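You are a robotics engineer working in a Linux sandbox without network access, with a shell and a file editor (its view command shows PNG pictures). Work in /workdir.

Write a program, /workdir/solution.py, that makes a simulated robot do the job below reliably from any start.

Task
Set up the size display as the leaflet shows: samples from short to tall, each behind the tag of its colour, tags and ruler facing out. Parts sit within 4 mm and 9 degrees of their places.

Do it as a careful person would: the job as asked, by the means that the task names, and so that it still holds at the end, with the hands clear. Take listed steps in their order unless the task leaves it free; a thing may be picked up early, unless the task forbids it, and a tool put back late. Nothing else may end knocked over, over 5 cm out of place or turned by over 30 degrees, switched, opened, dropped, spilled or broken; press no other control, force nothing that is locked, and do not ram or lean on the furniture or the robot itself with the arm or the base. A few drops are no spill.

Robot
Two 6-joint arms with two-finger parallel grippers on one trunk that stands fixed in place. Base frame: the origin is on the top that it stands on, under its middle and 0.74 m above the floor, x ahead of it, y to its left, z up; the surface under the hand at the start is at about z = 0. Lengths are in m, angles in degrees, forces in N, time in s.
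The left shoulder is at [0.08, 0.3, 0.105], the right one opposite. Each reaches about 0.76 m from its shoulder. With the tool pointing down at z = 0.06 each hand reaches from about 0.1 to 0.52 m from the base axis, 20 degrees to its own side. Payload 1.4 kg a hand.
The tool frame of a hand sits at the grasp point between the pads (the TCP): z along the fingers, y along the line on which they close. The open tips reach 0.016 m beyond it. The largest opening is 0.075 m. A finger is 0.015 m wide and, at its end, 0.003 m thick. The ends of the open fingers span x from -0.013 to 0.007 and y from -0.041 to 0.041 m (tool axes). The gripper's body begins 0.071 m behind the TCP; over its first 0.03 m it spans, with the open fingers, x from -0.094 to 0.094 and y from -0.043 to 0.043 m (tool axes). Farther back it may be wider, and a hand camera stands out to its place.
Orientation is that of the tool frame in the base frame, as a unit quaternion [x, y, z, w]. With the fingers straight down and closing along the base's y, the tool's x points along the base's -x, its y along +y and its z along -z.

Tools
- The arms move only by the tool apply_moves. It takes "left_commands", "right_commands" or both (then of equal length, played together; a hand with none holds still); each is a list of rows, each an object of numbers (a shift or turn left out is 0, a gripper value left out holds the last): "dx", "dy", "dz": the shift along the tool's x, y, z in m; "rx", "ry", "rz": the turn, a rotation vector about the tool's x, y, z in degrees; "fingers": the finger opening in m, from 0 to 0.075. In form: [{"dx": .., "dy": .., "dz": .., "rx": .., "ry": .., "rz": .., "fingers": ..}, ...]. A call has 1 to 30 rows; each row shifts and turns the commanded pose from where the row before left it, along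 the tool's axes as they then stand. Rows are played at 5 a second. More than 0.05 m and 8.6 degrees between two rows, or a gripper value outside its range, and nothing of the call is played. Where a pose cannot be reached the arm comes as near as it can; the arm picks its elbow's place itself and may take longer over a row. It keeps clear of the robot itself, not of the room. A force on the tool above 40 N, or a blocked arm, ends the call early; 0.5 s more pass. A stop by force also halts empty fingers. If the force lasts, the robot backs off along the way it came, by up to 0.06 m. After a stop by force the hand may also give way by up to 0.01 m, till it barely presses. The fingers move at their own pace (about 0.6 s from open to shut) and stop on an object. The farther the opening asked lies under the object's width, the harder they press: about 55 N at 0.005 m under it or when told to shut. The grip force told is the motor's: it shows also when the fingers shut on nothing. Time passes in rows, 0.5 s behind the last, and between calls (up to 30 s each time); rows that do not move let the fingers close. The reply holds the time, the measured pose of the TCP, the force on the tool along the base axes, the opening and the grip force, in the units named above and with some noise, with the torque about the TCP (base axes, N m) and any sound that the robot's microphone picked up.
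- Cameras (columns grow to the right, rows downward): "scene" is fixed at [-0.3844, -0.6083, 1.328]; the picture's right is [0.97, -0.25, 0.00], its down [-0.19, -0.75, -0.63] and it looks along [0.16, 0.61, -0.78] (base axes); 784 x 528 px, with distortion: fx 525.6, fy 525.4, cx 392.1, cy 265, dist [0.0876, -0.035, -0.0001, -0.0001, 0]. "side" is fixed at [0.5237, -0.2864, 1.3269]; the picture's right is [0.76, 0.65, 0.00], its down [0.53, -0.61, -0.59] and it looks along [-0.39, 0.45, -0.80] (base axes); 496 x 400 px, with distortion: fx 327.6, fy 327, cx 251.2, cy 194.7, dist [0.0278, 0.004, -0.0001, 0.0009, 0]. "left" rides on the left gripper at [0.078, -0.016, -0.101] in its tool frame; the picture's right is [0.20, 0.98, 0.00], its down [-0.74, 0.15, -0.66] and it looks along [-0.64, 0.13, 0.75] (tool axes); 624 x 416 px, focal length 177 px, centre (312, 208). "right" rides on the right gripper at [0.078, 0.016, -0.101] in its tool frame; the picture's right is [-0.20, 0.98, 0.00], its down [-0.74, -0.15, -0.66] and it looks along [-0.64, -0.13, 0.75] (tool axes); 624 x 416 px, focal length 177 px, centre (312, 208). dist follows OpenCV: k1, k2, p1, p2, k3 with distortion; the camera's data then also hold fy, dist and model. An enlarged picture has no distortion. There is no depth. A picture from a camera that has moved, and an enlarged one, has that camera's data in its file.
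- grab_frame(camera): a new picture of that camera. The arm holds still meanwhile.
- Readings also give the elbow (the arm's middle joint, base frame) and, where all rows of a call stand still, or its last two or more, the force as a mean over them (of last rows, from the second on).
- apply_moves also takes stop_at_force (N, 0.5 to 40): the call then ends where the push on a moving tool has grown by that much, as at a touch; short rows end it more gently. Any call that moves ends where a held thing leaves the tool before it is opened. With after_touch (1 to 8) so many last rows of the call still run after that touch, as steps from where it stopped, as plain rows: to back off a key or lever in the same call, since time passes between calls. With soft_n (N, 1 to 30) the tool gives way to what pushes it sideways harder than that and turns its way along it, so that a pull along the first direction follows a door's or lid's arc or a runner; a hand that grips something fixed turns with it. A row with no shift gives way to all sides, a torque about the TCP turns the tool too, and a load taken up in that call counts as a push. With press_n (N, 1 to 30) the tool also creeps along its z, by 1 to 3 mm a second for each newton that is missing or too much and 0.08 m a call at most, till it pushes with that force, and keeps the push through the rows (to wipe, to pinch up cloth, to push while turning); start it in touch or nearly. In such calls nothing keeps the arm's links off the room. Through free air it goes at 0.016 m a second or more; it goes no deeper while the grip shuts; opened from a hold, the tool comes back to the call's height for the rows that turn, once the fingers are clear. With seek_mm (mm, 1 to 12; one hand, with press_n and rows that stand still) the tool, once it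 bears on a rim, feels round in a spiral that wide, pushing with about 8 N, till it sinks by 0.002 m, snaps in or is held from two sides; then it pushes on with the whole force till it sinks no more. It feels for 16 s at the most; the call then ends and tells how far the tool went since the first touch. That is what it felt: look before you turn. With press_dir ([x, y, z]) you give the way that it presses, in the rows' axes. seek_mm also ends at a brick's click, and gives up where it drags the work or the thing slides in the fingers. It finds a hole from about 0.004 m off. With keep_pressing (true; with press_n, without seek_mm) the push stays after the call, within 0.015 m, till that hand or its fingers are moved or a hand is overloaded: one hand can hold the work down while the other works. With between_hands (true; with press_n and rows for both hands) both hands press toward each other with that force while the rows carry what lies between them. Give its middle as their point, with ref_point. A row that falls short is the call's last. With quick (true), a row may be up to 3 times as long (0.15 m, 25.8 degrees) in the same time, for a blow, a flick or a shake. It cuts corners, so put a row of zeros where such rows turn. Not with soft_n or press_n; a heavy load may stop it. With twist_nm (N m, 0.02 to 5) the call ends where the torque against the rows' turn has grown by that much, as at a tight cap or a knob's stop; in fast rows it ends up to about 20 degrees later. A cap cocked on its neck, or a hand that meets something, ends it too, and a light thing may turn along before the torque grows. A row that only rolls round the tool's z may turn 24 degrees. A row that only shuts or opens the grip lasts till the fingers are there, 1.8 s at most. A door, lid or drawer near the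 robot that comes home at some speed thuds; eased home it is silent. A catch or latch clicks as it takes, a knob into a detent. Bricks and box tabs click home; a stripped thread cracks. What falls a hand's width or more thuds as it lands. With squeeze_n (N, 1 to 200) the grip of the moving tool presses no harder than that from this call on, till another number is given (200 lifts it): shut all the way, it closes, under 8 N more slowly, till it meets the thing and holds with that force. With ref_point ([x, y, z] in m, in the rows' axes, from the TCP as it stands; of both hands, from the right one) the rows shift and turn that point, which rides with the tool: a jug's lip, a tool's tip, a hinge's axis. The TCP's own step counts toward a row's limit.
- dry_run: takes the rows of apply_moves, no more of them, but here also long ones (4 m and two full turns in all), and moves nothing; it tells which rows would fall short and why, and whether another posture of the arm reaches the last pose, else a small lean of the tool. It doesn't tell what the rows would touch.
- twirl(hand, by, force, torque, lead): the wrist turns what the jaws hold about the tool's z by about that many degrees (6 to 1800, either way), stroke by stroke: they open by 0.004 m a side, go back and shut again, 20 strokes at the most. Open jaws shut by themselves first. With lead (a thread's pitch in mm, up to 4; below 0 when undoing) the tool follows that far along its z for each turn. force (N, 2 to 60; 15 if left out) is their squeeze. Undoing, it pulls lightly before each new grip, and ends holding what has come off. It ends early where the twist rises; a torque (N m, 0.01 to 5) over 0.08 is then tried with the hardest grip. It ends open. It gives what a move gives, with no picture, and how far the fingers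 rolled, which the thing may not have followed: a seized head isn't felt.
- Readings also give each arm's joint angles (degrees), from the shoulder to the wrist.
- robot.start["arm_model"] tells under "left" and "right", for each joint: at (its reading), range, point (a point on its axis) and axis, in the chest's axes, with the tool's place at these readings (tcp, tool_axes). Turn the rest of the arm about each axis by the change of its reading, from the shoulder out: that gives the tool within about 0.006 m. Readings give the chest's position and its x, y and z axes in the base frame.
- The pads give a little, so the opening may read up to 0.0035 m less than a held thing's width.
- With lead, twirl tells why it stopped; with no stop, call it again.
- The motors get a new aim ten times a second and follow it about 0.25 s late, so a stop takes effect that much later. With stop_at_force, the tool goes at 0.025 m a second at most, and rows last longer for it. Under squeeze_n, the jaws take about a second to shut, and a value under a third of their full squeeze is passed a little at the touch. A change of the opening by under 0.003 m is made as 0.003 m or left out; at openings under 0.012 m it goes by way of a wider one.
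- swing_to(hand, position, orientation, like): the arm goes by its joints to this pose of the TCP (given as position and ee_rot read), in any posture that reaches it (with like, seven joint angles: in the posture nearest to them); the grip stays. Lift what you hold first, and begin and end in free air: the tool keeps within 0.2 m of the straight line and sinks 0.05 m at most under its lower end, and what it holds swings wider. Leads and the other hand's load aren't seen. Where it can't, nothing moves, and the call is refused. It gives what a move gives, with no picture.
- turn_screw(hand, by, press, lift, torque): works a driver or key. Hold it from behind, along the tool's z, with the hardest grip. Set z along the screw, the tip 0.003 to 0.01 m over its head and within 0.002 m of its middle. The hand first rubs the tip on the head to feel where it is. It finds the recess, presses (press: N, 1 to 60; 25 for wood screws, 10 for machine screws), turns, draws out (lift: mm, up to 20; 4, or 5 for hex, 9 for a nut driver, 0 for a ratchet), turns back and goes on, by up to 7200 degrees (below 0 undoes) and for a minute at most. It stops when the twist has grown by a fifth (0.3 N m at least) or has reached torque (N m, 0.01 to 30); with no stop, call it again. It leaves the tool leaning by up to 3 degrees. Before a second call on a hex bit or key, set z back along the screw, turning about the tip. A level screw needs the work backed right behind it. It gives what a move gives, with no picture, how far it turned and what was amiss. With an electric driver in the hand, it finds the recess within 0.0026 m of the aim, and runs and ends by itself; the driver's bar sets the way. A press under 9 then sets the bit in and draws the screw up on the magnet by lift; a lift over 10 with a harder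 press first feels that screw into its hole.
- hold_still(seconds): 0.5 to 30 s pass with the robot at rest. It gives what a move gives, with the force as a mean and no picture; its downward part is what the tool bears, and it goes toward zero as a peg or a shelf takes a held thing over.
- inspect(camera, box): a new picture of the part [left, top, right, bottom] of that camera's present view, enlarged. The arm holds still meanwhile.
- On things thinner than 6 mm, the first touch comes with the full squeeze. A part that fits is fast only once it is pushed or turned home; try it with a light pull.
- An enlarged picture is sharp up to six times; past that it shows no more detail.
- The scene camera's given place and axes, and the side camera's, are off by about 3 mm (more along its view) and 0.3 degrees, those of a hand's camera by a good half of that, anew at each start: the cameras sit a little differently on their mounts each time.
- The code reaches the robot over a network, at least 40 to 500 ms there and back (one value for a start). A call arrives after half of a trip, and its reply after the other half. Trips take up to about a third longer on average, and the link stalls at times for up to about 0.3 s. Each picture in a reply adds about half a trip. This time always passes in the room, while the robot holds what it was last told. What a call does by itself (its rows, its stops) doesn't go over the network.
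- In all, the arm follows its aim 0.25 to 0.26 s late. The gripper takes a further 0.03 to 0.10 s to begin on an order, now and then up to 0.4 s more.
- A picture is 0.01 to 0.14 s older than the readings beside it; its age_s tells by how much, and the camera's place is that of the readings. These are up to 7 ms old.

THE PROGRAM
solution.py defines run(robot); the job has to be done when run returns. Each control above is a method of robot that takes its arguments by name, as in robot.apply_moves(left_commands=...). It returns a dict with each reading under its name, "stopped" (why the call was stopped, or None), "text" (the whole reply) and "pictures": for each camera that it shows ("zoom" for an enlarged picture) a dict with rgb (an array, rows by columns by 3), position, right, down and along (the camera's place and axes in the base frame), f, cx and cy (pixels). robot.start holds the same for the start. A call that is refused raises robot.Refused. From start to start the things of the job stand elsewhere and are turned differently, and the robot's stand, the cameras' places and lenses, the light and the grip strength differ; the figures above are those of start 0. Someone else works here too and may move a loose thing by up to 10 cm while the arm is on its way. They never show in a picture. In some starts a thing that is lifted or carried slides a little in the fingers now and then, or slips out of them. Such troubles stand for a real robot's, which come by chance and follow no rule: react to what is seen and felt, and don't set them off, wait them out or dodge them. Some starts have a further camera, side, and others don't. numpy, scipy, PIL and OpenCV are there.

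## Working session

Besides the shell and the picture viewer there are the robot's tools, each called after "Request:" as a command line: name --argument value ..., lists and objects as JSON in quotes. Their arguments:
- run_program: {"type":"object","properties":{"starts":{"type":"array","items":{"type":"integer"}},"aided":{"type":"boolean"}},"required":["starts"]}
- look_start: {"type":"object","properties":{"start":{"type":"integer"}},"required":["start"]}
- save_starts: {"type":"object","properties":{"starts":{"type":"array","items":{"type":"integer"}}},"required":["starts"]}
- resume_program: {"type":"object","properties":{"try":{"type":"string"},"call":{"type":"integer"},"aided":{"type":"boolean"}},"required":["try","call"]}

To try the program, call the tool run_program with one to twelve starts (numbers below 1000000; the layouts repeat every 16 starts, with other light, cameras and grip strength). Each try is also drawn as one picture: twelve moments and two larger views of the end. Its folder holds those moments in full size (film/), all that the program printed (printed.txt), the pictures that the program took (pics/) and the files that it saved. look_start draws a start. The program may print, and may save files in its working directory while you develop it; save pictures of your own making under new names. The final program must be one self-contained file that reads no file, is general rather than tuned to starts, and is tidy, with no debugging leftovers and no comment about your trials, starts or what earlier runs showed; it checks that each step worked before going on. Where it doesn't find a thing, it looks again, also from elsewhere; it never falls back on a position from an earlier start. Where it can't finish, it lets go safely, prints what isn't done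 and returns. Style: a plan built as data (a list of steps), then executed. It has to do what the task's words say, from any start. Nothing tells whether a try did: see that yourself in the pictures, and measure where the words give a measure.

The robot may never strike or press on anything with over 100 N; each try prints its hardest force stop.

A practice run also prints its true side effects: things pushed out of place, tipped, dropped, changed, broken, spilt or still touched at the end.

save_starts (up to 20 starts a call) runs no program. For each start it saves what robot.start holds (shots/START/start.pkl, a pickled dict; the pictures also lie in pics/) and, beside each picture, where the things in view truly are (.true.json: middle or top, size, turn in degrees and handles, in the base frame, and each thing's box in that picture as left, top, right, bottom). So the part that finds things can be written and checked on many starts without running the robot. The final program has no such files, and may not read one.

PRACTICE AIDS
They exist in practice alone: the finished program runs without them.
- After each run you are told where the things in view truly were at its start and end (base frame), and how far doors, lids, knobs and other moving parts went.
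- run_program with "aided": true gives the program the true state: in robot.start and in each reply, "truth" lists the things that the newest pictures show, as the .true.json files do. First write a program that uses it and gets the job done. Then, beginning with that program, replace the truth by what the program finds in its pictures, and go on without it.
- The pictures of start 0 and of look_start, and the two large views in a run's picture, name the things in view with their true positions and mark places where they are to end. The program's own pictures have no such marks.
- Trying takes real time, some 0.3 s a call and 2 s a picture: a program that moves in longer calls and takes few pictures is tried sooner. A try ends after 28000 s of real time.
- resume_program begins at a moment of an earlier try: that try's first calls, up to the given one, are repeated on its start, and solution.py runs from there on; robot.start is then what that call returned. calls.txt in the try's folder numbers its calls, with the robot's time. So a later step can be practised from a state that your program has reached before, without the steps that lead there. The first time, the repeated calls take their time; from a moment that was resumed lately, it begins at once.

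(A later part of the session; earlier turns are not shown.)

```bash
cd /workdir; cat src/0*.py src/1*.py src/2*.py
```

```text
"""Set up the size display: plinths, samples from short to tall, ruler and tags.

The hand cameras find the things and, from views of the board, the errors of the arms' readings.
Every part is then looked at, taken, measured in the hand, fitted into its seat and checked.
Lengths are in m and angles in radians; a frame is a 4 x 4 matrix.
"""
import itertools
import re
from contextlib import suppress
from dataclasses import dataclass, field
from functools import cache, cached_property, reduce

import cv2
import numpy as np
from scipy import ndimage
from scipy.optimize import least_squares, linear_sum_assignment
from scipy.sparse.csgraph import dijkstra
from scipy.spatial import ConvexHull
from scipy.spatial.transform import Rotation

MM = 1e-3
DEG = np.pi / 180
X, Y, Z = 0, 1, 2
U = np.array([MM] * 3 + [DEG] * 3)  # dbg


class Failed(Exception):
    """A step did not work; the message says why."""


class Barred(Failed):
    """A move was not made, as the arm would meet the robot's own body."""


class Lost(Failed):
    """A thing is not where it was thought to be."""

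    def __init__(self, thing):
        super().__init__(f"the {thing.name} is not where it was")
        self.thing = thing
# ---------------------------------------------------------------- geometry

def shift(x=0.0, y=0.0, z=0.0):
    T = np.tile(np.eye(4), np.broadcast(x, y, z).shape + (1, 1))
    T[..., X, 3], T[..., Y, 3], T[..., Z, 3] = x, y, z
    return T


def turn(axis, angle):
    T = np.tile(np.eye(4), np.shape(angle) + (1, 1))
    i, j = (axis + 1) % 3, (axis + 2) % 3
    T[..., i, i] = T[..., j, j] = np.cos(angle)
    T[..., j, i], T[..., i, j] = np.sin(angle), -np.sin(angle)
    return T


def standing(x, y, yaw=0.0, z=0.0):
    return shift(x, y, z) @ turn(Z, yaw)


def inv(T):
    return np.linalg.inv(T)


def twist(v):
    """The frame for a shift and a rotation vector."""
    v = np.asarray(v, float)
    T = shift(v[..., 0], v[..., 1], v[..., 2])
    T[..., :3, :3] = Rotation.from_rotvec(v[..., 3:].reshape(-1, 3)).as_matrix().reshape(v.shape[:-1] + (3, 3))
    return T


def untwist(T):
    angles = Rotation.from_matrix(T[..., :3, :3].reshape(-1, 3, 3)).as_rotvec()
    return np.concatenate([T[..., :3, 3], angles.reshape(T.shape[:-2] + (3,))], -1)


def apply(T, points):
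    return np.asarray(points) @ np.swapaxes(T[..., :3, :3], -1, -2) + (T[..., None, :3, 3] if T.ndim > 2 else T[:3, 3])


def norm(v):
    return np.sqrt(np.einsum("...i,...i", v, v))


def unit(v):
    return v / np.maximum(norm(v), 1e-12)[..., None]


def heading(T):
    return np.arctan2(T[..., Y, X], T[..., X, X])


def lean(T):
    return np.arccos(np.clip(T[..., Z, Z], -1, 1))


def lying(T):
    return lean(T) > 45 * DEG


def ramp(value, low, high):
    return np.clip((value - low) / (high - low), 0, 1)


def spread_in(pose, deviations):
    """The covariance of a pose's twist, given six standard deviations in the frame that the pose is seen from."""
    back = pose[:3, :3].T
    carry = np.block([[back, -back @ np.cross(np.eye(3), pose[:3, 3])], [np.zeros((3, 3)), back]])
    return carry @ np.diag(np.square(deviations)) @ carry.T
# ---------------------------------------------------------------- arms

# Joints, from the shoulder out: yaw, shoulder, elbow, pitch, side, roll.
SIDES = {"left": 1, "right": -1}
TOOL_DOWN = turn(Y, np.pi)
WRIST_TO_TCP = np.array([0.044, 0, 0.1663])
LOWEST = np.array([-146, -86, 4, -87, -86, -116.5]) * DEG
HIGHEST = np.array([146, 116, 173, 87, 86, 116.5]) * DEG
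FRICTION = np.array([0.24, 0.68, 0.52, 0.58, 0.55, 0.45]) * DEG    # how far a moving joint trails its aim
STIFFNESS = np.array([80, 80, 80, 10, 10, 10])      # N m per radian
OPEN = 0.075
ROW = {"dx": 1, "dy": 1, "dz": 1, "rx": DEG, "ry": DEG, "rz": DEG}      # a row's fields and their units

# The errors of an arm's readings, with their likely sizes.
OFFSET, BASE, TOOL, CAMERA, SAG, PLAY = (slice(*ends) for ends in itertools.pairwise((0, 6, 12, 15, 18, 22, 28)))
ERROR_SIZE = np.r_[np.array([1, 1, 1, 3, 3, 3]) * DEG, 3 * MM, 3 * MM, 6 * MM, np.array([1, 1, 0.3]) * DEG,
                   [3 * MM] * 3, [0.2 * DEG] * 3, np.array([0.05, 0.1, 0.5, 0.5]) * DEG, [0.1 * DEG] * 6]


def links(q):
    """The frames of upper arm, forearm, wrist and tool, seen from the foot of the arm's first joint."""
    q = np.moveaxis(q, -1, 0)
    upper = turn(Z, q[0]) @ shift(0.02) @ turn(Y, q[1])
    fore = upper @ shift(z=0.264) @ turn(Y, q[2] - np.pi / 2)
    wrist = fore @ shift(0.245, 0, 0.06) @ turn(Y, q[3] - np.pi / 2)
    return upper, fore, wrist, wrist @ shift(z=-0.074) @ turn(X, q[4]) @ turn(Z, q[5]) @ TOOL_DOWN @ shift(*WRIST_TO_TCP)


def joints_for(tool):
    """The joints that give these tool frames (seen as in links); NaN where they are too far."""
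    x, y, z = np.moveaxis(tool[..., :3, 3] - tool[..., :3, :3] @ WRIST_TO_TCP, -1, 0)
    yaw = np.arctan2(y, x)
    M = turn(Z, -yaw) @ tool @ TOOL_DOWN
    tilt = np.arctan2(M[..., X, Z], M[..., Z, Z])
    out, up = np.hypot(x, y) - 0.02 + 0.074 * np.sin(tilt), z + 0.074 * np.cos(tilt)
    upper, fore = 0.264, np.hypot(0.245, 0.06)
    with np.errstate(invalid="ignore"):
        bend = np.arccos((out ** 2 + up ** 2 - upper ** 2 - fore ** 2) / (2 * upper * fore))
    shoulder = np.arctan2(out, up) - np.arctan2(fore * np.sin(bend), upper + fore * np.cos(bend))
    elbow = bend + np.arctan2(0.06, 0.245)
    return np.stack([yaw, shoulder, elbow, tilt - shoulder - elbow + np.pi,
                     np.arcsin(np.clip(-M[..., Y, Z], -1, 1)), np.arctan2(M[..., Y, X], M[..., Y, Y])], -1)


def weight_torques(q):
    """Roughly what the arm's own weight asks of the shoulder, elbow, pitch and side joints (N m)."""
    upper, fore, wrist, _ = links(q * [0, 1, 1, 1, 1, 1])
    hand = wrist @ shift(z=-0.074) @ turn(X, q[..., 4]) @ shift(z=-0.08)
    pitch = 7 * (hand - wrist)[..., X, 3] - 0.4 * wrist[..., X, Z]
    elbow = pitch + 17 * (wrist - fore)[..., X, 3]
    return np.stack([elbow + 28 * (fore - upper)[..., X, 3], elbow, pitch,
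                     -7 * hand[..., Y, 3] * wrist[..., Z, Z]], -1)


def friction(q):
    """FRICTION in this posture: at shoulder and elbow it grows with the load."""
    return FRICTION + np.pad((np.abs(weight_torques(q)) - [5.5, 4.5, 0, 0]) * [0.085, 0.1, 0, 0] * DEG, 1)


def raised(yaw, side=0.0, roll=0.0):
    """Joint positions with the hand drawn in, high above everything on the bench."""
    return np.array([yaw, -30, 90, 85, side, roll]) * DEG


class Arm:
    """One arm. `read` and `aim` are its measured and commanded joints; `error` turns readings into true poses."""

    def __init__(self, robot, hand):
        self.robot, self.hand, self.side = robot, hand, SIDES[hand]
        self.foot = shift(0.06, 0.3 * self.side, 0.105)
        self.parked = raised(60 * self.side)
        self.error = np.zeros(len(ERROR_SIZE))
        self.gains = np.ones(3)
        self.note(robot.start)
        self.aim, self.command = self.read, links(self.read)[-1]
        self.opening = OPEN
        self.barred = []      # joint positions that the robot would not take

    def note(self, reply):
        j = np.radians(reply[f"{self.hand}_joint angles"])
        s = self.side
        tool = links(np.array([-s * j[0], j[1], j[3], j[4], s * (j[5] - np.pi / 2), s * j[6]]))[-1]
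        tool[:3, 3] = reply[f"{self.hand}_position"] - self.foot[:3, 3]
        self.read = joints_for(tool)
        self.width = reply[f"{self.hand}_width"]

    def true_links(self, q, pull=0.0, error=None):
        """The links in the base frame for these readings; `pull` is the aim's lead over them."""
        error = self.error if error is None else error
        true = q + error[..., OFFSET] + error[..., PLAY] * np.clip(pull / FRICTION, -1, 1)
        true[..., 1:5] += error[..., SAG] * weight_torques(q)
        foot = self.foot @ twist(error[..., BASE])
        *arm, tool = (foot @ link for link in links(true))
        return *arm, tool @ shift(*np.moveaxis(error[..., TOOL], -1, 0))

    def mount(self, error=None):
        """The camera's frame in the tool's."""
        return MOUNTS[self.hand] @ twist(np.r_[0, 0, 0, (self.error if error is None else error)[CAMERA]])

    def tool(self, q=None):
        if q is None:
            return self.true_links(self.read, self.aim - self.read)[-1]
        return self.true_links(q)[-1]

    def solve(self, tool):
        """The readings at which the tool truly has these poses; NaN where it can't."""
        true = joints_for(inv(self.foot @ twist(self.error[BASE])) @ tool @ shift(*-self.error[TOOL]))
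        q = true - self.error[OFFSET]
        q[..., 1:5] -= self.error[SAG] * weight_torques(q)
        return np.where(((q > LOWEST) & (q < HIGHEST)).all(-1, keepdims=True), q, np.nan)

    def send(self, aims, fingers):
        """Make one call with a row for each aim. The robot rounds the rows, so each makes up for the one before."""
        command, rows = self.command, []
        for tool in links(aims)[-1]:
            step = untwist(inv(command) @ tool)
            step = np.r_[step[:3].round(4), (step[3:] / DEG).round(2)]
            command = command @ twist(step * list(ROW.values()))
            rows.append(dict(zip(ROW, step.tolist())))
        if fingers is not None:
            rows[0]["fingers"] = self.opening = float(np.clip(fingers, 0, OPEN))
        order = {f"{self.hand}_commands": rows}
        if np.abs(aims - self.aim).max() > 3 * DEG:
            if short := re.search(r"fall short: row (\d+)", self.robot.dry_run(**order)["text"]):
                self.barred.append(aims[int(short[1]) - 1])
                raise Barred(f"the {self.hand} arm would meet the robot's body")
        reply = self.robot.apply_moves(**order)
        self.note(reply)
        self.aim, self.command = aims[-1], command
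        if reply["stopped"] or any("out of reach" in key for key in reply):
            self.aim, self.command = self.read, links(self.read)[-1]
            raise Failed(f"the {self.hand} arm stopped short ({reply['stopped'] or 'out of reach'})")

    def play(self, aims, fingers=None):
        """Move the aim through these joint positions, a row each, or more where a step is too long for one."""
        aims = np.vstack([self.aim, aims])
        while True:
            tools = links(aims)[-1]
            steps = untwist(inv(tools[:-1]) @ tools[1:])
            long = np.flatnonzero((norm(steps[:, :3]) > 0.045) | (norm(steps[:, 3:]) > 8.3 * DEG))
            if not len(long):
                break
            aims = np.insert(aims, long + 1, (aims[long] + aims[long + 1]) / 2, axis=0)
        for first in range(1, len(aims), 30):
            self.send(aims[first:first + 30], fingers if first == 1 else None)

    def follow(self, path, push=0.0, fingers=None):
        """Pass through these joint positions, a row each, with the aim ahead by the joints' friction and the push."""
        if np.isnan(path).any():
            raise Failed(f"the {self.hand} arm cannot reach")
        lag, aims = np.clip((self.aim - self.read - push) / friction(self.read), -1, 1), []
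        for q, step in zip(path, np.diff(path, axis=0, prepend=self.read[None])):
            lag = np.clip(lag + step / (0.02 * DEG), -1, 1)
            aims.append(q + lag * friction(q) + push)
        self.play(aims + aims[-1:], fingers)

    def travel(self, waypoints, fingers=None):
        """Go through these joint positions, easing in and out."""
        corners = np.vstack([self.read, waypoints])
        cost = np.abs(np.diff(corners, axis=0)) * np.array([1.6, 1.6, 1.4, 1, 1, 0.8]) / (7 * DEG)
        along = np.r_[0, np.cumsum(norm(cost) + 1e-9)]
        t = np.linspace(0, 1, int(along[-1] * 1.3) + 4)[1:]
        eased = along[-1] * (t - 0.45 * np.sin(2 * np.pi * t) / np.pi)
        self.follow(np.stack([np.interp(eased, along, joint) for joint in corners.T], -1), fingers=fingers)

    def rise(self, height):
        """Go straight up by this much, or as far as the arm can."""
        path = self.solve(shift(z=np.linspace(0, height, 9)[1:]) @ self.tool(self.read))
        path = path[np.isfinite(path.cumsum(0)).all(-1)]
        if height > 0 and len(path):
            self.travel(path)

    def levers(self, point):
        """How a point of the tool moves with each joint."""
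        return (apply(self.tool(self.read + 1e-6 * np.eye(6)), [point])[:, 0] - apply(self.tool(self.read), point)) / 1e-6

    def glide(self, tool, speed=0.03, point=(0, 0, 0), force=(0, 0, 0)):
        """Go straight to a pose nearby, turning about a point of the tool, which pushes with this force."""
        start = self.tool(self.read) @ shift(*point)
        step = untwist(inv(start) @ tool @ shift(*point))
        t = np.linspace(0, 1, int(max(norm(step[:3]), 0.15 * norm(step[3:])) / (0.2 * speed)) + 4)[1:]
        tools = start @ twist(np.sin(t * np.pi / 2)[:, None] * step) @ inv(shift(*point))
        self.follow(self.solve(tools), self.levers(point) @ force / STIFFNESS)

    def creep(self, steps, point):
        """Turn some joints a little further, leaving alone those that would hardly move the point.

        Where something holds the tool back, each call adds to the push, up to a few newtons.
        """
        moving = np.abs(steps) * np.maximum(norm(self.levers(point)), 0.06) > 0.3 * MM
        lead = np.sign(steps) * np.clip(np.sign(steps) * (self.aim - self.read), *np.outer([0.7, 2.5], friction(self.read)))
        aim = np.where(moving, self.read + steps + lead, self.aim)
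        self.play([*np.linspace(self.aim, aim, 4)[1:], aim])

    def home_in(self, tool, point, tolerance):
        """Correct the pose till a point of the tool is where it should be."""
        for tries in itertools.count():
            off = norm(apply(self.tool(), point) - apply(tool, point))
            if off < tolerance + (2 * MM if tries == 6 else 0):
                return
            steps = self.solve(tool) - self.solve(self.tool())
            if tries == 6 or np.isnan(steps).any():
                raise Failed(f"the {self.hand} hand did not get to its place")
            self.creep(steps, point)

    def nudge(self, point, way):
        """Shift a point of the tool a little, mostly by wrist and shoulder. The big joints never ease off upward."""
        levers, ease = self.levers(point), np.array([0.03, 1, 0.03, 4, 4, 0])
        steps = ease * (levers @ np.linalg.solve(levers.T * ease @ levers + 1e-5 * np.eye(3), way))
        steps[1:3] *= steps[1:3] * levers[1:3, Z] < 0
        self.creep(steps, point)

    def sway(self, point, force, push=(0, 0, 0)):
        """Let a point of the tool push to and fro with this force, and for good with that one."""
        levers = self.levers(point)
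        aim, swing = self.aim + levers @ push / STIFFNESS, levers @ force / STIFFNESS
        swing[3:5] += np.clip(swing[3:5] / (0.5 * DEG), -1, 1) * FRICTION[3:5]
        self.play([*aim + np.array([0.4, 0.8, 1, 0.4, -0.4, -0.8, -1, -0.4, 0.4, 0.6, 0, 0])[:, None] * swing])

    def wiggle(self, point, force):
        """Circle the wrist a little while a point of the tool pushes harder by this force."""
        aim = self.aim + self.levers(point) @ force / STIFFNESS
        phase = np.arange(12)[:, None] * np.pi / 2 + [0, 0, 0, 0, np.pi / 2, np.pi / 4]
        self.play([*aim + np.sin(phase) * FRICTION * [0, 0, 0, 4, 4, 2.5], aim, aim])

    def set_fingers(self, opening):
        self.play([self.aim], opening)
```

```bash
cd /workdir; cat src/30*.py src/40*.py
```

```text
# ---------------------------------------------------------------- shapes

# What a pixel can show. Each is one bit, so that a surface may look like several of them.
WOOD, GREEN, DARK, GREY, BROWN, RED, PURPLE, YELLOW, ORANGE, TEAL, BLUE, PRINT, SEEN = (1 << bit for bit in range(13))
BLACK = DARK | GREY
UP = np.array([0.0, 0, 1])


def outside(beyond):
    """The signed distance from a box, given how far beyond it a point is along each axis."""
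    return norm(np.maximum(beyond, 0)) + np.minimum(reduce(np.maximum, np.moveaxis(beyond, -1, 0)), 0)


class Solid:
    """A convex piece of a thing."""

    def __init__(self, corners, colour=0):
        self.corners, self.colour = np.array(corners, float), colour
        self.planes = np.unique(ConvexHull(self.corners).equations.round(7), axis=0)

    def distance(self, points):
        return (points @ self.planes[:, :3].T + self.planes[:, 3]).max(-1)

    @cached_property
    def wires(self):
        """Points on the lines between all corners."""
        return np.vstack([np.linspace(a, b, int(norm(b - a) / (6 * MM)) + 2) for a, b in itertools.combinations(self.corners, 2)])

    def outline(self, eye):
        return []

    def hides(self, eye, points, margin):
        """Whether the piece, grown by the margin, lies between the eye and each point."""
        at_eye = self.planes[:, :3] @ eye + self.planes[:, 3] - margin
        rate = (points - eye) @ self.planes[:, :3].T
        crossing = -at_eye / np.where(np.abs(rate) < 1e-12, 1e-12, rate)
        return np.where(rate < 0, crossing, 0).max(-1) < np.minimum(np.where(rate < 0, 1, crossing).min(-1), 1)


class Block(Solid):
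    def __init__(self, length, width, bottom, top, colour):
        self.half = np.array([length, width, top - bottom]) * MM / 2
        self.middle = UP * (top + bottom) * MM / 2
        super().__init__(self.middle + self.half * list(itertools.product((-1, 1), repeat=3)), colour)

    def distance(self, points):
        return outside(np.abs(points - self.middle) - self.half)

    def outline(self, eye):
        """Points on the silhouette as the eye sees it, with the edges' directions and a way out of the piece."""
        axes, rows = np.eye(3), []
        for k, a, b in itertools.product(range(3), (-1, 1), (-1, 1)):
            first, second = a * axes[k - 1], b * axes[k - 2]
            middle = self.middle + (first + second) * self.half
            if ((eye - middle) @ first > 0) != ((eye - middle) @ second > 0):
                count = int(np.clip(self.half[k] / (1.5 * MM), 2, 28))
                rows += [(middle + t * self.half * axes[k], axes[k], unit(first + second))
                         for t in (np.arange(count) + 0.5) / count * 1.8 - 0.9]
        return rows


class Rod(Solid):
    def __init__(self, radius, bottom, top, colour):
        self.radius, self.ends = radius * MM, (bottom * MM, top * MM)
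        ring = self.radius / np.cos(np.pi / 12) * self.spokes(np.arange(12) * np.pi / 6)
        super().__init__([point + UP * z for point in ring for z in self.ends], colour)
        self.planes[:, 3] += np.where(np.abs(self.planes[:, Z]) < 0.5, 0.035 * self.radius, 0)

    @staticmethod
    def spokes(angles):
        return np.stack([np.cos(angles), np.sin(angles), np.zeros_like(angles)], -1)

    def distance(self, points):
        return outside(np.stack([norm(points[..., :2]) - self.radius,
                                 np.maximum(self.ends[0] - points[..., Z], points[..., Z] - self.ends[1])], -1))

    def outline(self, eye):
        toward = np.arctan2(eye[Y], eye[X])
        seen = np.arccos(min(self.radius / max(norm(eye[:2]), 1e-9), 1))
        count = int(np.clip((self.ends[1] - self.ends[0]) / (3 * MM), 2, 14))
        rows = [(out * self.radius + UP * z, UP, out) for out in self.spokes(toward + np.array([-seen, seen]))
                for z in np.linspace(*self.ends, count + 2)[1:-1] if seen > 0.2]
        for z, way in zip(self.ends, (-1, 1)):
            for out in self.spokes(toward + (np.arange(24) + 0.5) * np.pi / 12):
                point = out * self.radius + UP * z
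                if ((eye - point) @ out > 0) != ((eye[Z] - z) * way > 0):
                    rows.append((point, np.cross(UP, out), unit(out + way * UP)))
        return rows


def square_rim(x, y, length, width, z):
    rows = []
    for out in Rod.spokes(np.arange(4) * np.pi / 2):
        along, half = np.cross(UP, out), np.array([length, width, 0]) / 2
        steps = np.linspace(-0.75, 0.75, 6) if np.abs(along) @ half > 5 else [0]
        rows += [((np.array([x, y, z]) + (out + t * along) * half) * MM, along, out) for t in steps]
    return rows


def round_rim(radius, z):
    return [((out * radius + UP * z) * MM, np.cross(UP, out), out) for out in Rod.spokes(np.arange(24) * np.pi / 12)]


@dataclass(eq=False)
class Shape:
    """A thing's pieces, around its upright axis with z = 0 at its foot, and the rims of the holes in its top."""
    solids: list
    rims: list = field(default_factory=list)
    turns: int = 1      # ways to stand that serve equally; 0 for a round thing
    holds: tuple = ()   # heights down to which the fingertips may come to take it (mm)

    def __post_init__(self):
        self.corners = np.vstack([solid.corners for solid in self.solids])
        self.height = self.corners[:, Z].max()
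        self.radius = norm(self.corners[:, :2]).max()
        self.colour = self.solids[0].colour

    def distance(self, points):
        return np.min([solid.distance(points) for solid in self.solids], axis=0)

    @cached_property
    def skin(self):
        """Points all over the surface, some 12 mm apart."""
        left = np.vstack([solid.wires for solid in self.solids])
        left, points = np.vstack([self.corners, left[self.distance(left) > -1 * MM]]), []
        while len(left):
            points.append(left[0])
            left = left[norm(left - left[0]) > 12 * MM]
        return np.array(points)

    def edges(self, eye):
        """Points, directions, ways out and inner colours (0 at a rim) of the edges that the eye sees."""
        rows = [(*row, solid.colour) for solid in self.solids for row in solid.outline(eye)]
        rows += [(*row, 0) for row in self.rims if eye[Z] > self.height]
        points, along, out, colours = (np.array(column) for column in zip(*rows))
        keep = np.ones(len(points), bool)
        for solid in self.solids if len(self.solids) > 1 else ():
            keep &= ~solid.hides(eye, eye + 3 * (points + 1.0 * MM * out - eye), 0.0)
        return points[keep], along[keep], out[keep], colours[keep]


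PLACES = [-85 + 53 * k for k in range(5)]      # along the board and the rack, from the ruler's end (mm)
RULER_PLACE = -135
BOARD = Shape([Block(320, 110, 0, 28, GREEN)],
              [row for x in PLACES for row in square_rim(x, 20, 37.15, 37.15, 28) + square_rim(x, -40, 37.1, 4.9, 28)]
              + square_rim(RULER_PLACE, 20, 28.9, 3.6, 28))
RACK = Shape([Block(320, 40, 0, 24, BROWN)], turns=2)
RACK_SEATS = [shift(RULER_PLACE * MM, 0, 4 * MM)] + [shift(x * MM, 0, 12 * MM) for x in PLACES]
TRAY = Shape([Block(180, 100, 0, 20, BROWN)], turns=2)
LEAFLET = Shape([Block(420, 1, 0, 297, PRINT),     # the sheet and the easel behind it, before they lean back
                 Solid([(x * MM, y * MM, z * MM) for x in (-145, 145) for y, z in ((2, 5), (2, 292), (170, 90))])])
LEAFLET_LEAN = turn(X, -27 * DEG)
PLINTH = Shape([Block(36, 36, 0, 28, BLACK)], round_rim(11.5, 28), turns=4, holds=(14,))
RULER = Shape([Block(28, 3, 0, 165, RED)], holds=(75, 95, 115))
SAMPLES = {     # from short to tall
    "key light": Shape([Rod(11, 0, 41, PURPLE), Rod(12.9, 42, 54, BLACK)], turns=0, holds=(37,)),
    "pill capsule": Shape([Rod(11, 0, 46, YELLOW), Rod(12, 47, 59, YELLOW), Rod(4, 59, 68, YELLOW)], turns=0, holds=(43,)),
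    "match case": Shape([Rod(11, 0, 64, ORANGE), Rod(14.4, 65, 83, ORANGE)], turns=0, holds=(64,)),
    "monocular": Shape([Rod(11, 0, 28, TEAL), Rod(13, 34, 76, TEAL), Rod(10.6, 76, 88, BLACK),
                        Rod(12.5, 92, 99, BLACK)], turns=0, holds=(56,)),
    "penlight": Shape([Rod(11, 0, 29, BLUE), Rod(9.5, 34, 92, BLUE), Rod(12, 102, 122, BLACK)], turns=0, holds=(101,)),
}
TAGS = {name: Shape([Block(36, 4, 0, 40, shape.colour)], holds=(20,)) for name, shape in SAMPLES.items()}

# A finger, in mm: its outline in the tool's x and z, with its thickness there; and the gripper's body.
FINGER = [(-1, 16, 2.5), (11, 16, 2.5), (-15, 0, 4), (-33, -20, 11), (-58, -40, 19), (11, -55, 26), (-98, -53, 26),
          (-98, -70, 26), (11, -70, 26)]
FINGERS = {s: Solid([(x * MM, s * y * MM, z * MM) for x, z, thick in FINGER for y in (0, thick)]) for s in (-1, 1)}
BODY = Solid(np.array(list(itertools.product((-98, 11), (-50, 50), (-200, -62)))) * MM)
UPPER_ARM = Shape([Block(78, 52, 0, 264, 0)])
FOREARM = Shape([Block(320, 70, -40, 100, 0)])
SHOULDER = Shape([Block(102, 42, -105, 43, 0)])
MOUNTS = {"left": twist(np.r_[np.array([77.8, -16.2, -100.6]) * MM, np.array([-34.35, -27.95, 74.72]) * DEG]),
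          "right": twist(np.r_[np.array([77.9, 16.3, -99.9]) * MM, np.array([-29.5, -36.25, 96.85]) * DEG])}


@dataclass(eq=False)
class Thing:
    name: str
    shape: Shape
    pose: np.ndarray = None
    berth: float = 0.0      # extra room to leave round it

    def distance(self, points):
        return self.shape.distance(apply(inv(self.pose), points))

    def hides(self, eye, points, margin):
        back = inv(self.pose)
        return np.any([solid.hides(apply(back, eye), apply(back, points), margin) for solid in self.shape.solids], axis=0)


class Group:
    """A holder and the things that stand in it, as one shape in the holder's frame."""

    def __init__(self, things):
        self.members = [Thing(thing.name, thing.shape, inv(things[0].pose) @ thing.pose) for thing in things]
        self.corners = np.vstack([apply(member.pose, member.shape.corners) for member in self.members])

    def edges(self, eye):
        rows = []
        for member in self.members:
            points, along, out, colours = member.shape.edges(apply(inv(member.pose), eye))
            points, along, out = apply(member.pose, points), along @ member.pose[:3, :3].T, out @ member.pose[:3, :3].T
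            keep = np.ones(len(points), bool)
            for other in self.members:
                if other is not member:
                    keep &= ~other.hides(eye, points + 2 * MM * unit(eye - points), 1 * MM)
            rows.append((points[keep], along[keep], out[keep], colours[keep]))
        return [np.concatenate(column) for column in zip(*rows)]
# ---------------------------------------------------------------- pictures

LOOKS = [   # hue in degrees, saturation, value
    (WOOD, (32, 52), (0.16, 0.6), (70, 999)), (WOOD, (32, 85), (0.07, 0.4), (200, 999)),
    (GREEN, (88, 185), (0.07, 0.36), (70, 999)), (BROWN, (8, 32), (0.1, 0.58), (35, 180)),
    (DARK, (0, 359.99), (0, 0.5), (0, 72)), (GREY, (0, 359.99), (0, 0.12), (50, 999)),
    (RED, (335, 14), (0.48, 1), (35, 999)), (ORANGE, (12, 29), (0.55, 1), (55, 999)),
    (YELLOW, (34, 64), (0.56, 1), (55, 999)), (TEAL, (100, 198), (0.22, 1), (20, 999)),
    (TEAL, (55, 170), (0.15, 1), (20, 115)), (BLUE, (205, 248), (0.33, 1), (25, 999)),
    (PURPLE, (255, 350), (0.14, 0.75), (25, 999))]
BLANK = {"rgb": np.zeros((416, 624, 3), np.uint8), "f": 177.0, "cx": 312.0, "cy": 208.0}


def colours_of(rgb, gains):
    """What each pixel of a picture looks like."""
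    balanced = np.where(rgb < 250, np.minimum(rgb * gains, 255), 255).astype(np.float32)
    hue, saturation, value = cv2.split(cv2.cvtColor(cv2.GaussianBlur(balanced, (0, 0), 0.7), cv2.COLOR_RGB2HSV))
    bits = np.zeros(hue.shape, np.uint16)
    for colour, (first, last), (palest, fullest), (darkest, brightest) in LOOKS:
        bits[((hue - first) % 360 <= (last - first) % 360) & (saturation >= palest) & (saturation <= fullest)
             & (value >= darkest) & (value <= brightest)] |= colour
    pen = np.ones((11, 11), np.uint8)
    pale = ((saturation < 0.15) & (value > 110)).astype(np.uint8)
    sheet = cv2.morphologyEx(cv2.morphologyEx(pale, cv2.MORPH_CLOSE, pen), cv2.MORPH_OPEN, pen) > 0
    ink = sheet & (cv2.morphologyEx(value, cv2.MORPH_BLACKHAT, pen) > 0.1 * value)
    printed = sheet & (cv2.blur(ink.astype(np.float32), (25, 25)) > 0.02)
    return np.where(printed, bits & ~np.uint16(WOOD) | PRINT, bits)


def whiteness(pictures):
    """The gains that make the pale things in these pictures (wall, paper) grey."""
    pixels = np.vstack([rgb[::6, ::6].reshape(-1, 3) for rgb in pictures]).astype(float)
    pixels = pixels[(pixels.max(1) > 90) & (pixels.max(1) < 250)]
    gains = np.ones(3)
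    for spread in (0.3, 0.18, 0.12):
        balanced = pixels * gains
        pale = np.median((pixels / pixels.mean(1, keepdims=True))[np.ptp(balanced, axis=1) < spread * balanced.max(1)], 0)
        gains = 1 / pale
    return gains


class View:
    """A picture from a hand's camera, with the arm's state when it was taken."""

    def __init__(self, arm, picture=BLANK, q=None):
        self.arm, self.q, self.pull, self.width = arm, arm.read if q is None else q, arm.aim - arm.read, arm.width
        self.rgb, self.f, self.centre = picture["rgb"], picture["f"], np.array([picture["cx"], picture["cy"]])
        self.size = np.array(self.rgb.shape[1::-1])
        self.locate()

    @cached_property
    def colours(self):
        return colours_of(self.rgb, self.arm.gains)

    def locate(self):
        """Work out where the camera was, and the pieces of the robot that may stand in its way."""
        upper, _, _, self.tool = self.arm.true_links(self.q, self.pull)
        self.camera = self.tool @ self.arm.mount()
        self.blinds = [(finger, self.tool @ shift(y=s * self.width / 2)) for s, finger in FINGERS.items()]
        self.blinds += [(BODY, self.tool), (UPPER_ARM.solids[0], upper), (SHOULDER.solids[0], standing(*upper[:2, 3], self.q[0], upper[Z, 3]))]
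        self.__dict__.pop("looks", None)

    def project(self, points, camera=None):
        camera = self.camera if camera is None else camera
        x, y, z = np.moveaxis(np.tensordot(points - camera[:3, 3], camera[:3, :3], 1), -1, 0)
        ahead = z > 0.01
        scale = self.f / np.maximum(z, 0.01)
        return np.stack([np.where(ahead, side * scale + middle, -1e4) for side, middle in zip((x, y), self.centre)], -1)

    def inside(self, uv, border=0):
        return ((uv > border) & (uv < self.size - border)).all(-1)

    def at(self, image, uv):
        u, v = (np.clip(uv[..., k], 0, self.size[k] - 1).astype(int) for k in (0, 1))
        return image.take(v * self.size[0] + u)

    @cached_property
    def looks(self):
        """The colours of the pixels, all marked SEEN, but none where the robot covers them or on the border."""
        covered = np.zeros(self.rgb.shape[:2], np.uint8)
        for solid, frame in self.blinds:
            uv = self.project(apply(frame, solid.wires))
            if self.inside(uv, -5000).any():
                cv2.fillConvexPoly(covered, cv2.convexHull(uv[self.inside(uv, -5000)].astype(np.int32)), 1)
        clear = ndimage.maximum_filter(covered, int(0.05 * self.f) | 1) == 0
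        return np.pad(((self.colours | SEEN) * clear)[1:-1, 1:-1], 1)

    def shows(self, points):
        return self.at(self.looks, self.project(points))

    def hidden(self, points, things, margin=2 * MM):
        eye = self.camera[:3, 3]
        points = points + 2.5 * margin * unit(eye - points)
        hidden = np.zeros(len(points), bool)
        for solid, frame in self.blinds:
            back = inv(frame)
            hidden |= solid.hides(apply(back, eye), apply(back, points), 2.5 * MM)
        for thing in things:
            hidden |= thing.hides(eye, points, margin)
        return hidden

    def find_edges(self, shape, pose, reach, things, lenient=False):
        """Where the shape's edges really lie, sought up to `reach` pixels across them; if lenient, also where they glare.

        Gives for each edge point in sight its offset in pixels (NaN where none is found), and how
        that offset changes with a twist of the pose.
        """
        points, along, out, colours = shape.edges(apply(inv(pose), self.camera[:3, 3]))
        uv = self.project(apply(pose, points))
        keep = self.inside(uv, 4)
        keep[keep] = ~self.hidden(apply(pose, points[keep]), things)
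        if not keep.any():
            return np.zeros(0), np.zeros((0, 6))
        points, along, out, colours, uv = points[keep], along[keep], out[keep], colours[keep], uv[keep]
        slopes = np.stack([self.project(apply(pose, points + 1e-5 * axis)) - uv for axis in np.eye(3)], -1) / 1e-5
        tangent = unit(np.einsum("nij,nj->ni", slopes, along))
        normal = tangent[:, ::-1] * [1, -1]
        normal *= np.where(np.einsum("ni,nij,nj->n", normal, slopes, out) < 0, -1, 1)[:, None]
        steps = np.arange(-reach - 4, reach + 4.01, 0.5)
        line = uv[:, None] + normal[:, None] * steps[:, None]
        profile = sum(cv2.remap(self.rgb, (line + side * tangent[:, None] - 0.5).astype(np.float32), None,
                                cv2.INTER_LINEAR, borderMode=cv2.BORDER_REPLICATE).astype(np.float32) for side in (-1, 0, 1))
        change = ndimage.gaussian_filter1d(profile / 3, 1.6, axis=1, order=1) * 2
        rim = colours[:, None] == 0
        strength = np.where(rim, np.maximum(change.mean(-1), 0), norm(change))
        own = ndimage.uniform_filter1d((self.at(self.colours, line) & colours[:, None] > 0).astype(float), 5, axis=1)
        fitting = np.where(rim, 1, np.maximum(np.roll(own, 5, 1) * (1 - 0.75 * np.roll(own, -5, 1)), 0.14 * lenient))
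        peaks = (strength >= np.roll(strength, 1, 1)) & (strength > np.roll(strength, -1, 1)) & (np.abs(steps) <= reach)
        score = peaks * fitting * np.sqrt(strength) * (strength > 2) * np.exp(-(steps / reach) ** 2) * self.inside(line, 2)
        rows, best = np.arange(len(uv)), np.clip(score.argmax(1), 1, len(steps) - 2)
        before, top, after = (strength[rows, best + k] for k in (-1, 0, 1))
        offsets = steps[best] + 0.25 * (before - after) / np.minimum(before - 2 * top + after, -1e-6)
        pull = np.einsum("ni,nij->nj", normal, slopes)
        return np.where(score[rows, best] > 0.3, offsets, np.nan), np.hstack([pull, np.cross(points, pull)])


def zoom(arm, box):
    return View(arm, arm.robot.inspect(camera=arm.hand, box=[int(edge) for edge in box])["pictures"]["zoom"])


def look(arm, points=None):
    """A new view from the arm's camera: all of it, or the part around these points, enlarged."""
    if points is None:
        return View(arm, arm.robot.grab_frame(camera=arm.hand)["pictures"][arm.hand])
    whole = View(arm)
    uv = np.clip(whole.project(points), 0, whole.size)
    size = 2 * np.ceil(np.clip((np.ptp(uv, axis=0) + 12) / [6, 4], 20, 104).max()) * np.array([3, 2])
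    corner = np.clip((uv.min(0) + uv.max(0) - size) // 2, 0, whole.size - size)
    return zoom(arm, (*corner, *corner + size))


@dataclass
class Fit:
    pose: np.ndarray
    support: float          # the share of the edge points in sight that lie on edges of the pictures
    count: int              # how many those are
    knowledge: np.ndarray   # what the pictures tell of the pose's twist, as an inverse covariance


def fit(shape, views, pose, spread, things=(), reach=8 * MM, slack=0.0, lenient=False):
    """Move the pose till the shape's edges lie on those in the views.

    `spread` is how far off it is likely to be (a twist's covariance, or its six standard deviations), `reach`
    how far edges are sought at first, and `slack` how well the views agree with each other.
    """
    anchor = pose
    prior = np.diag(1 / np.square(spread)) if np.ndim(spread) == 1 else inv(spread)
    for shrink in (1, 0.7, 0.45, 0.25, 0.12, 0.0):
        offsets, slopes, widths = [], [], []
        for view in views:
            scale = view.f / norm(pose[:3, 3] - view.camera[:3, 3])
            pixels = max(2.5, (reach * shrink + 1.5 * slack) * scale)
            found, slope = view.find_edges(shape, pose, min(pixels, 70), things, lenient)
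            offsets.append(found), slopes.append(slope), widths.append(np.full(len(found), pixels / 4))
        offsets, slopes, widths = np.concatenate(offsets), np.vstack(slopes), np.concatenate(widths)
        in_sight, found = len(offsets), np.isfinite(offsets)
        offsets, slopes, widths = offsets[found], slopes[found], widths[found]
        step, away = np.zeros(6), untwist(inv(anchor) @ pose)
        for softness in (3, 2, 1.4, 1, 1):
            misfit = offsets - slopes @ step
            weights = 1 / (1 + (misfit / (softness * widths)) ** 2) ** 2 / (2 * widths) ** 2
            knowledge = slopes.T * weights @ slopes
            step = np.linalg.solve(knowledge + prior, slopes.T @ (weights * offsets) - prior @ away)
        pose = pose @ twist(step)
    count = int((np.abs(offsets - slopes @ step) < 2 * widths).sum())
    return Fit(pose, count / max(in_sight, 1), count, knowledge)
```

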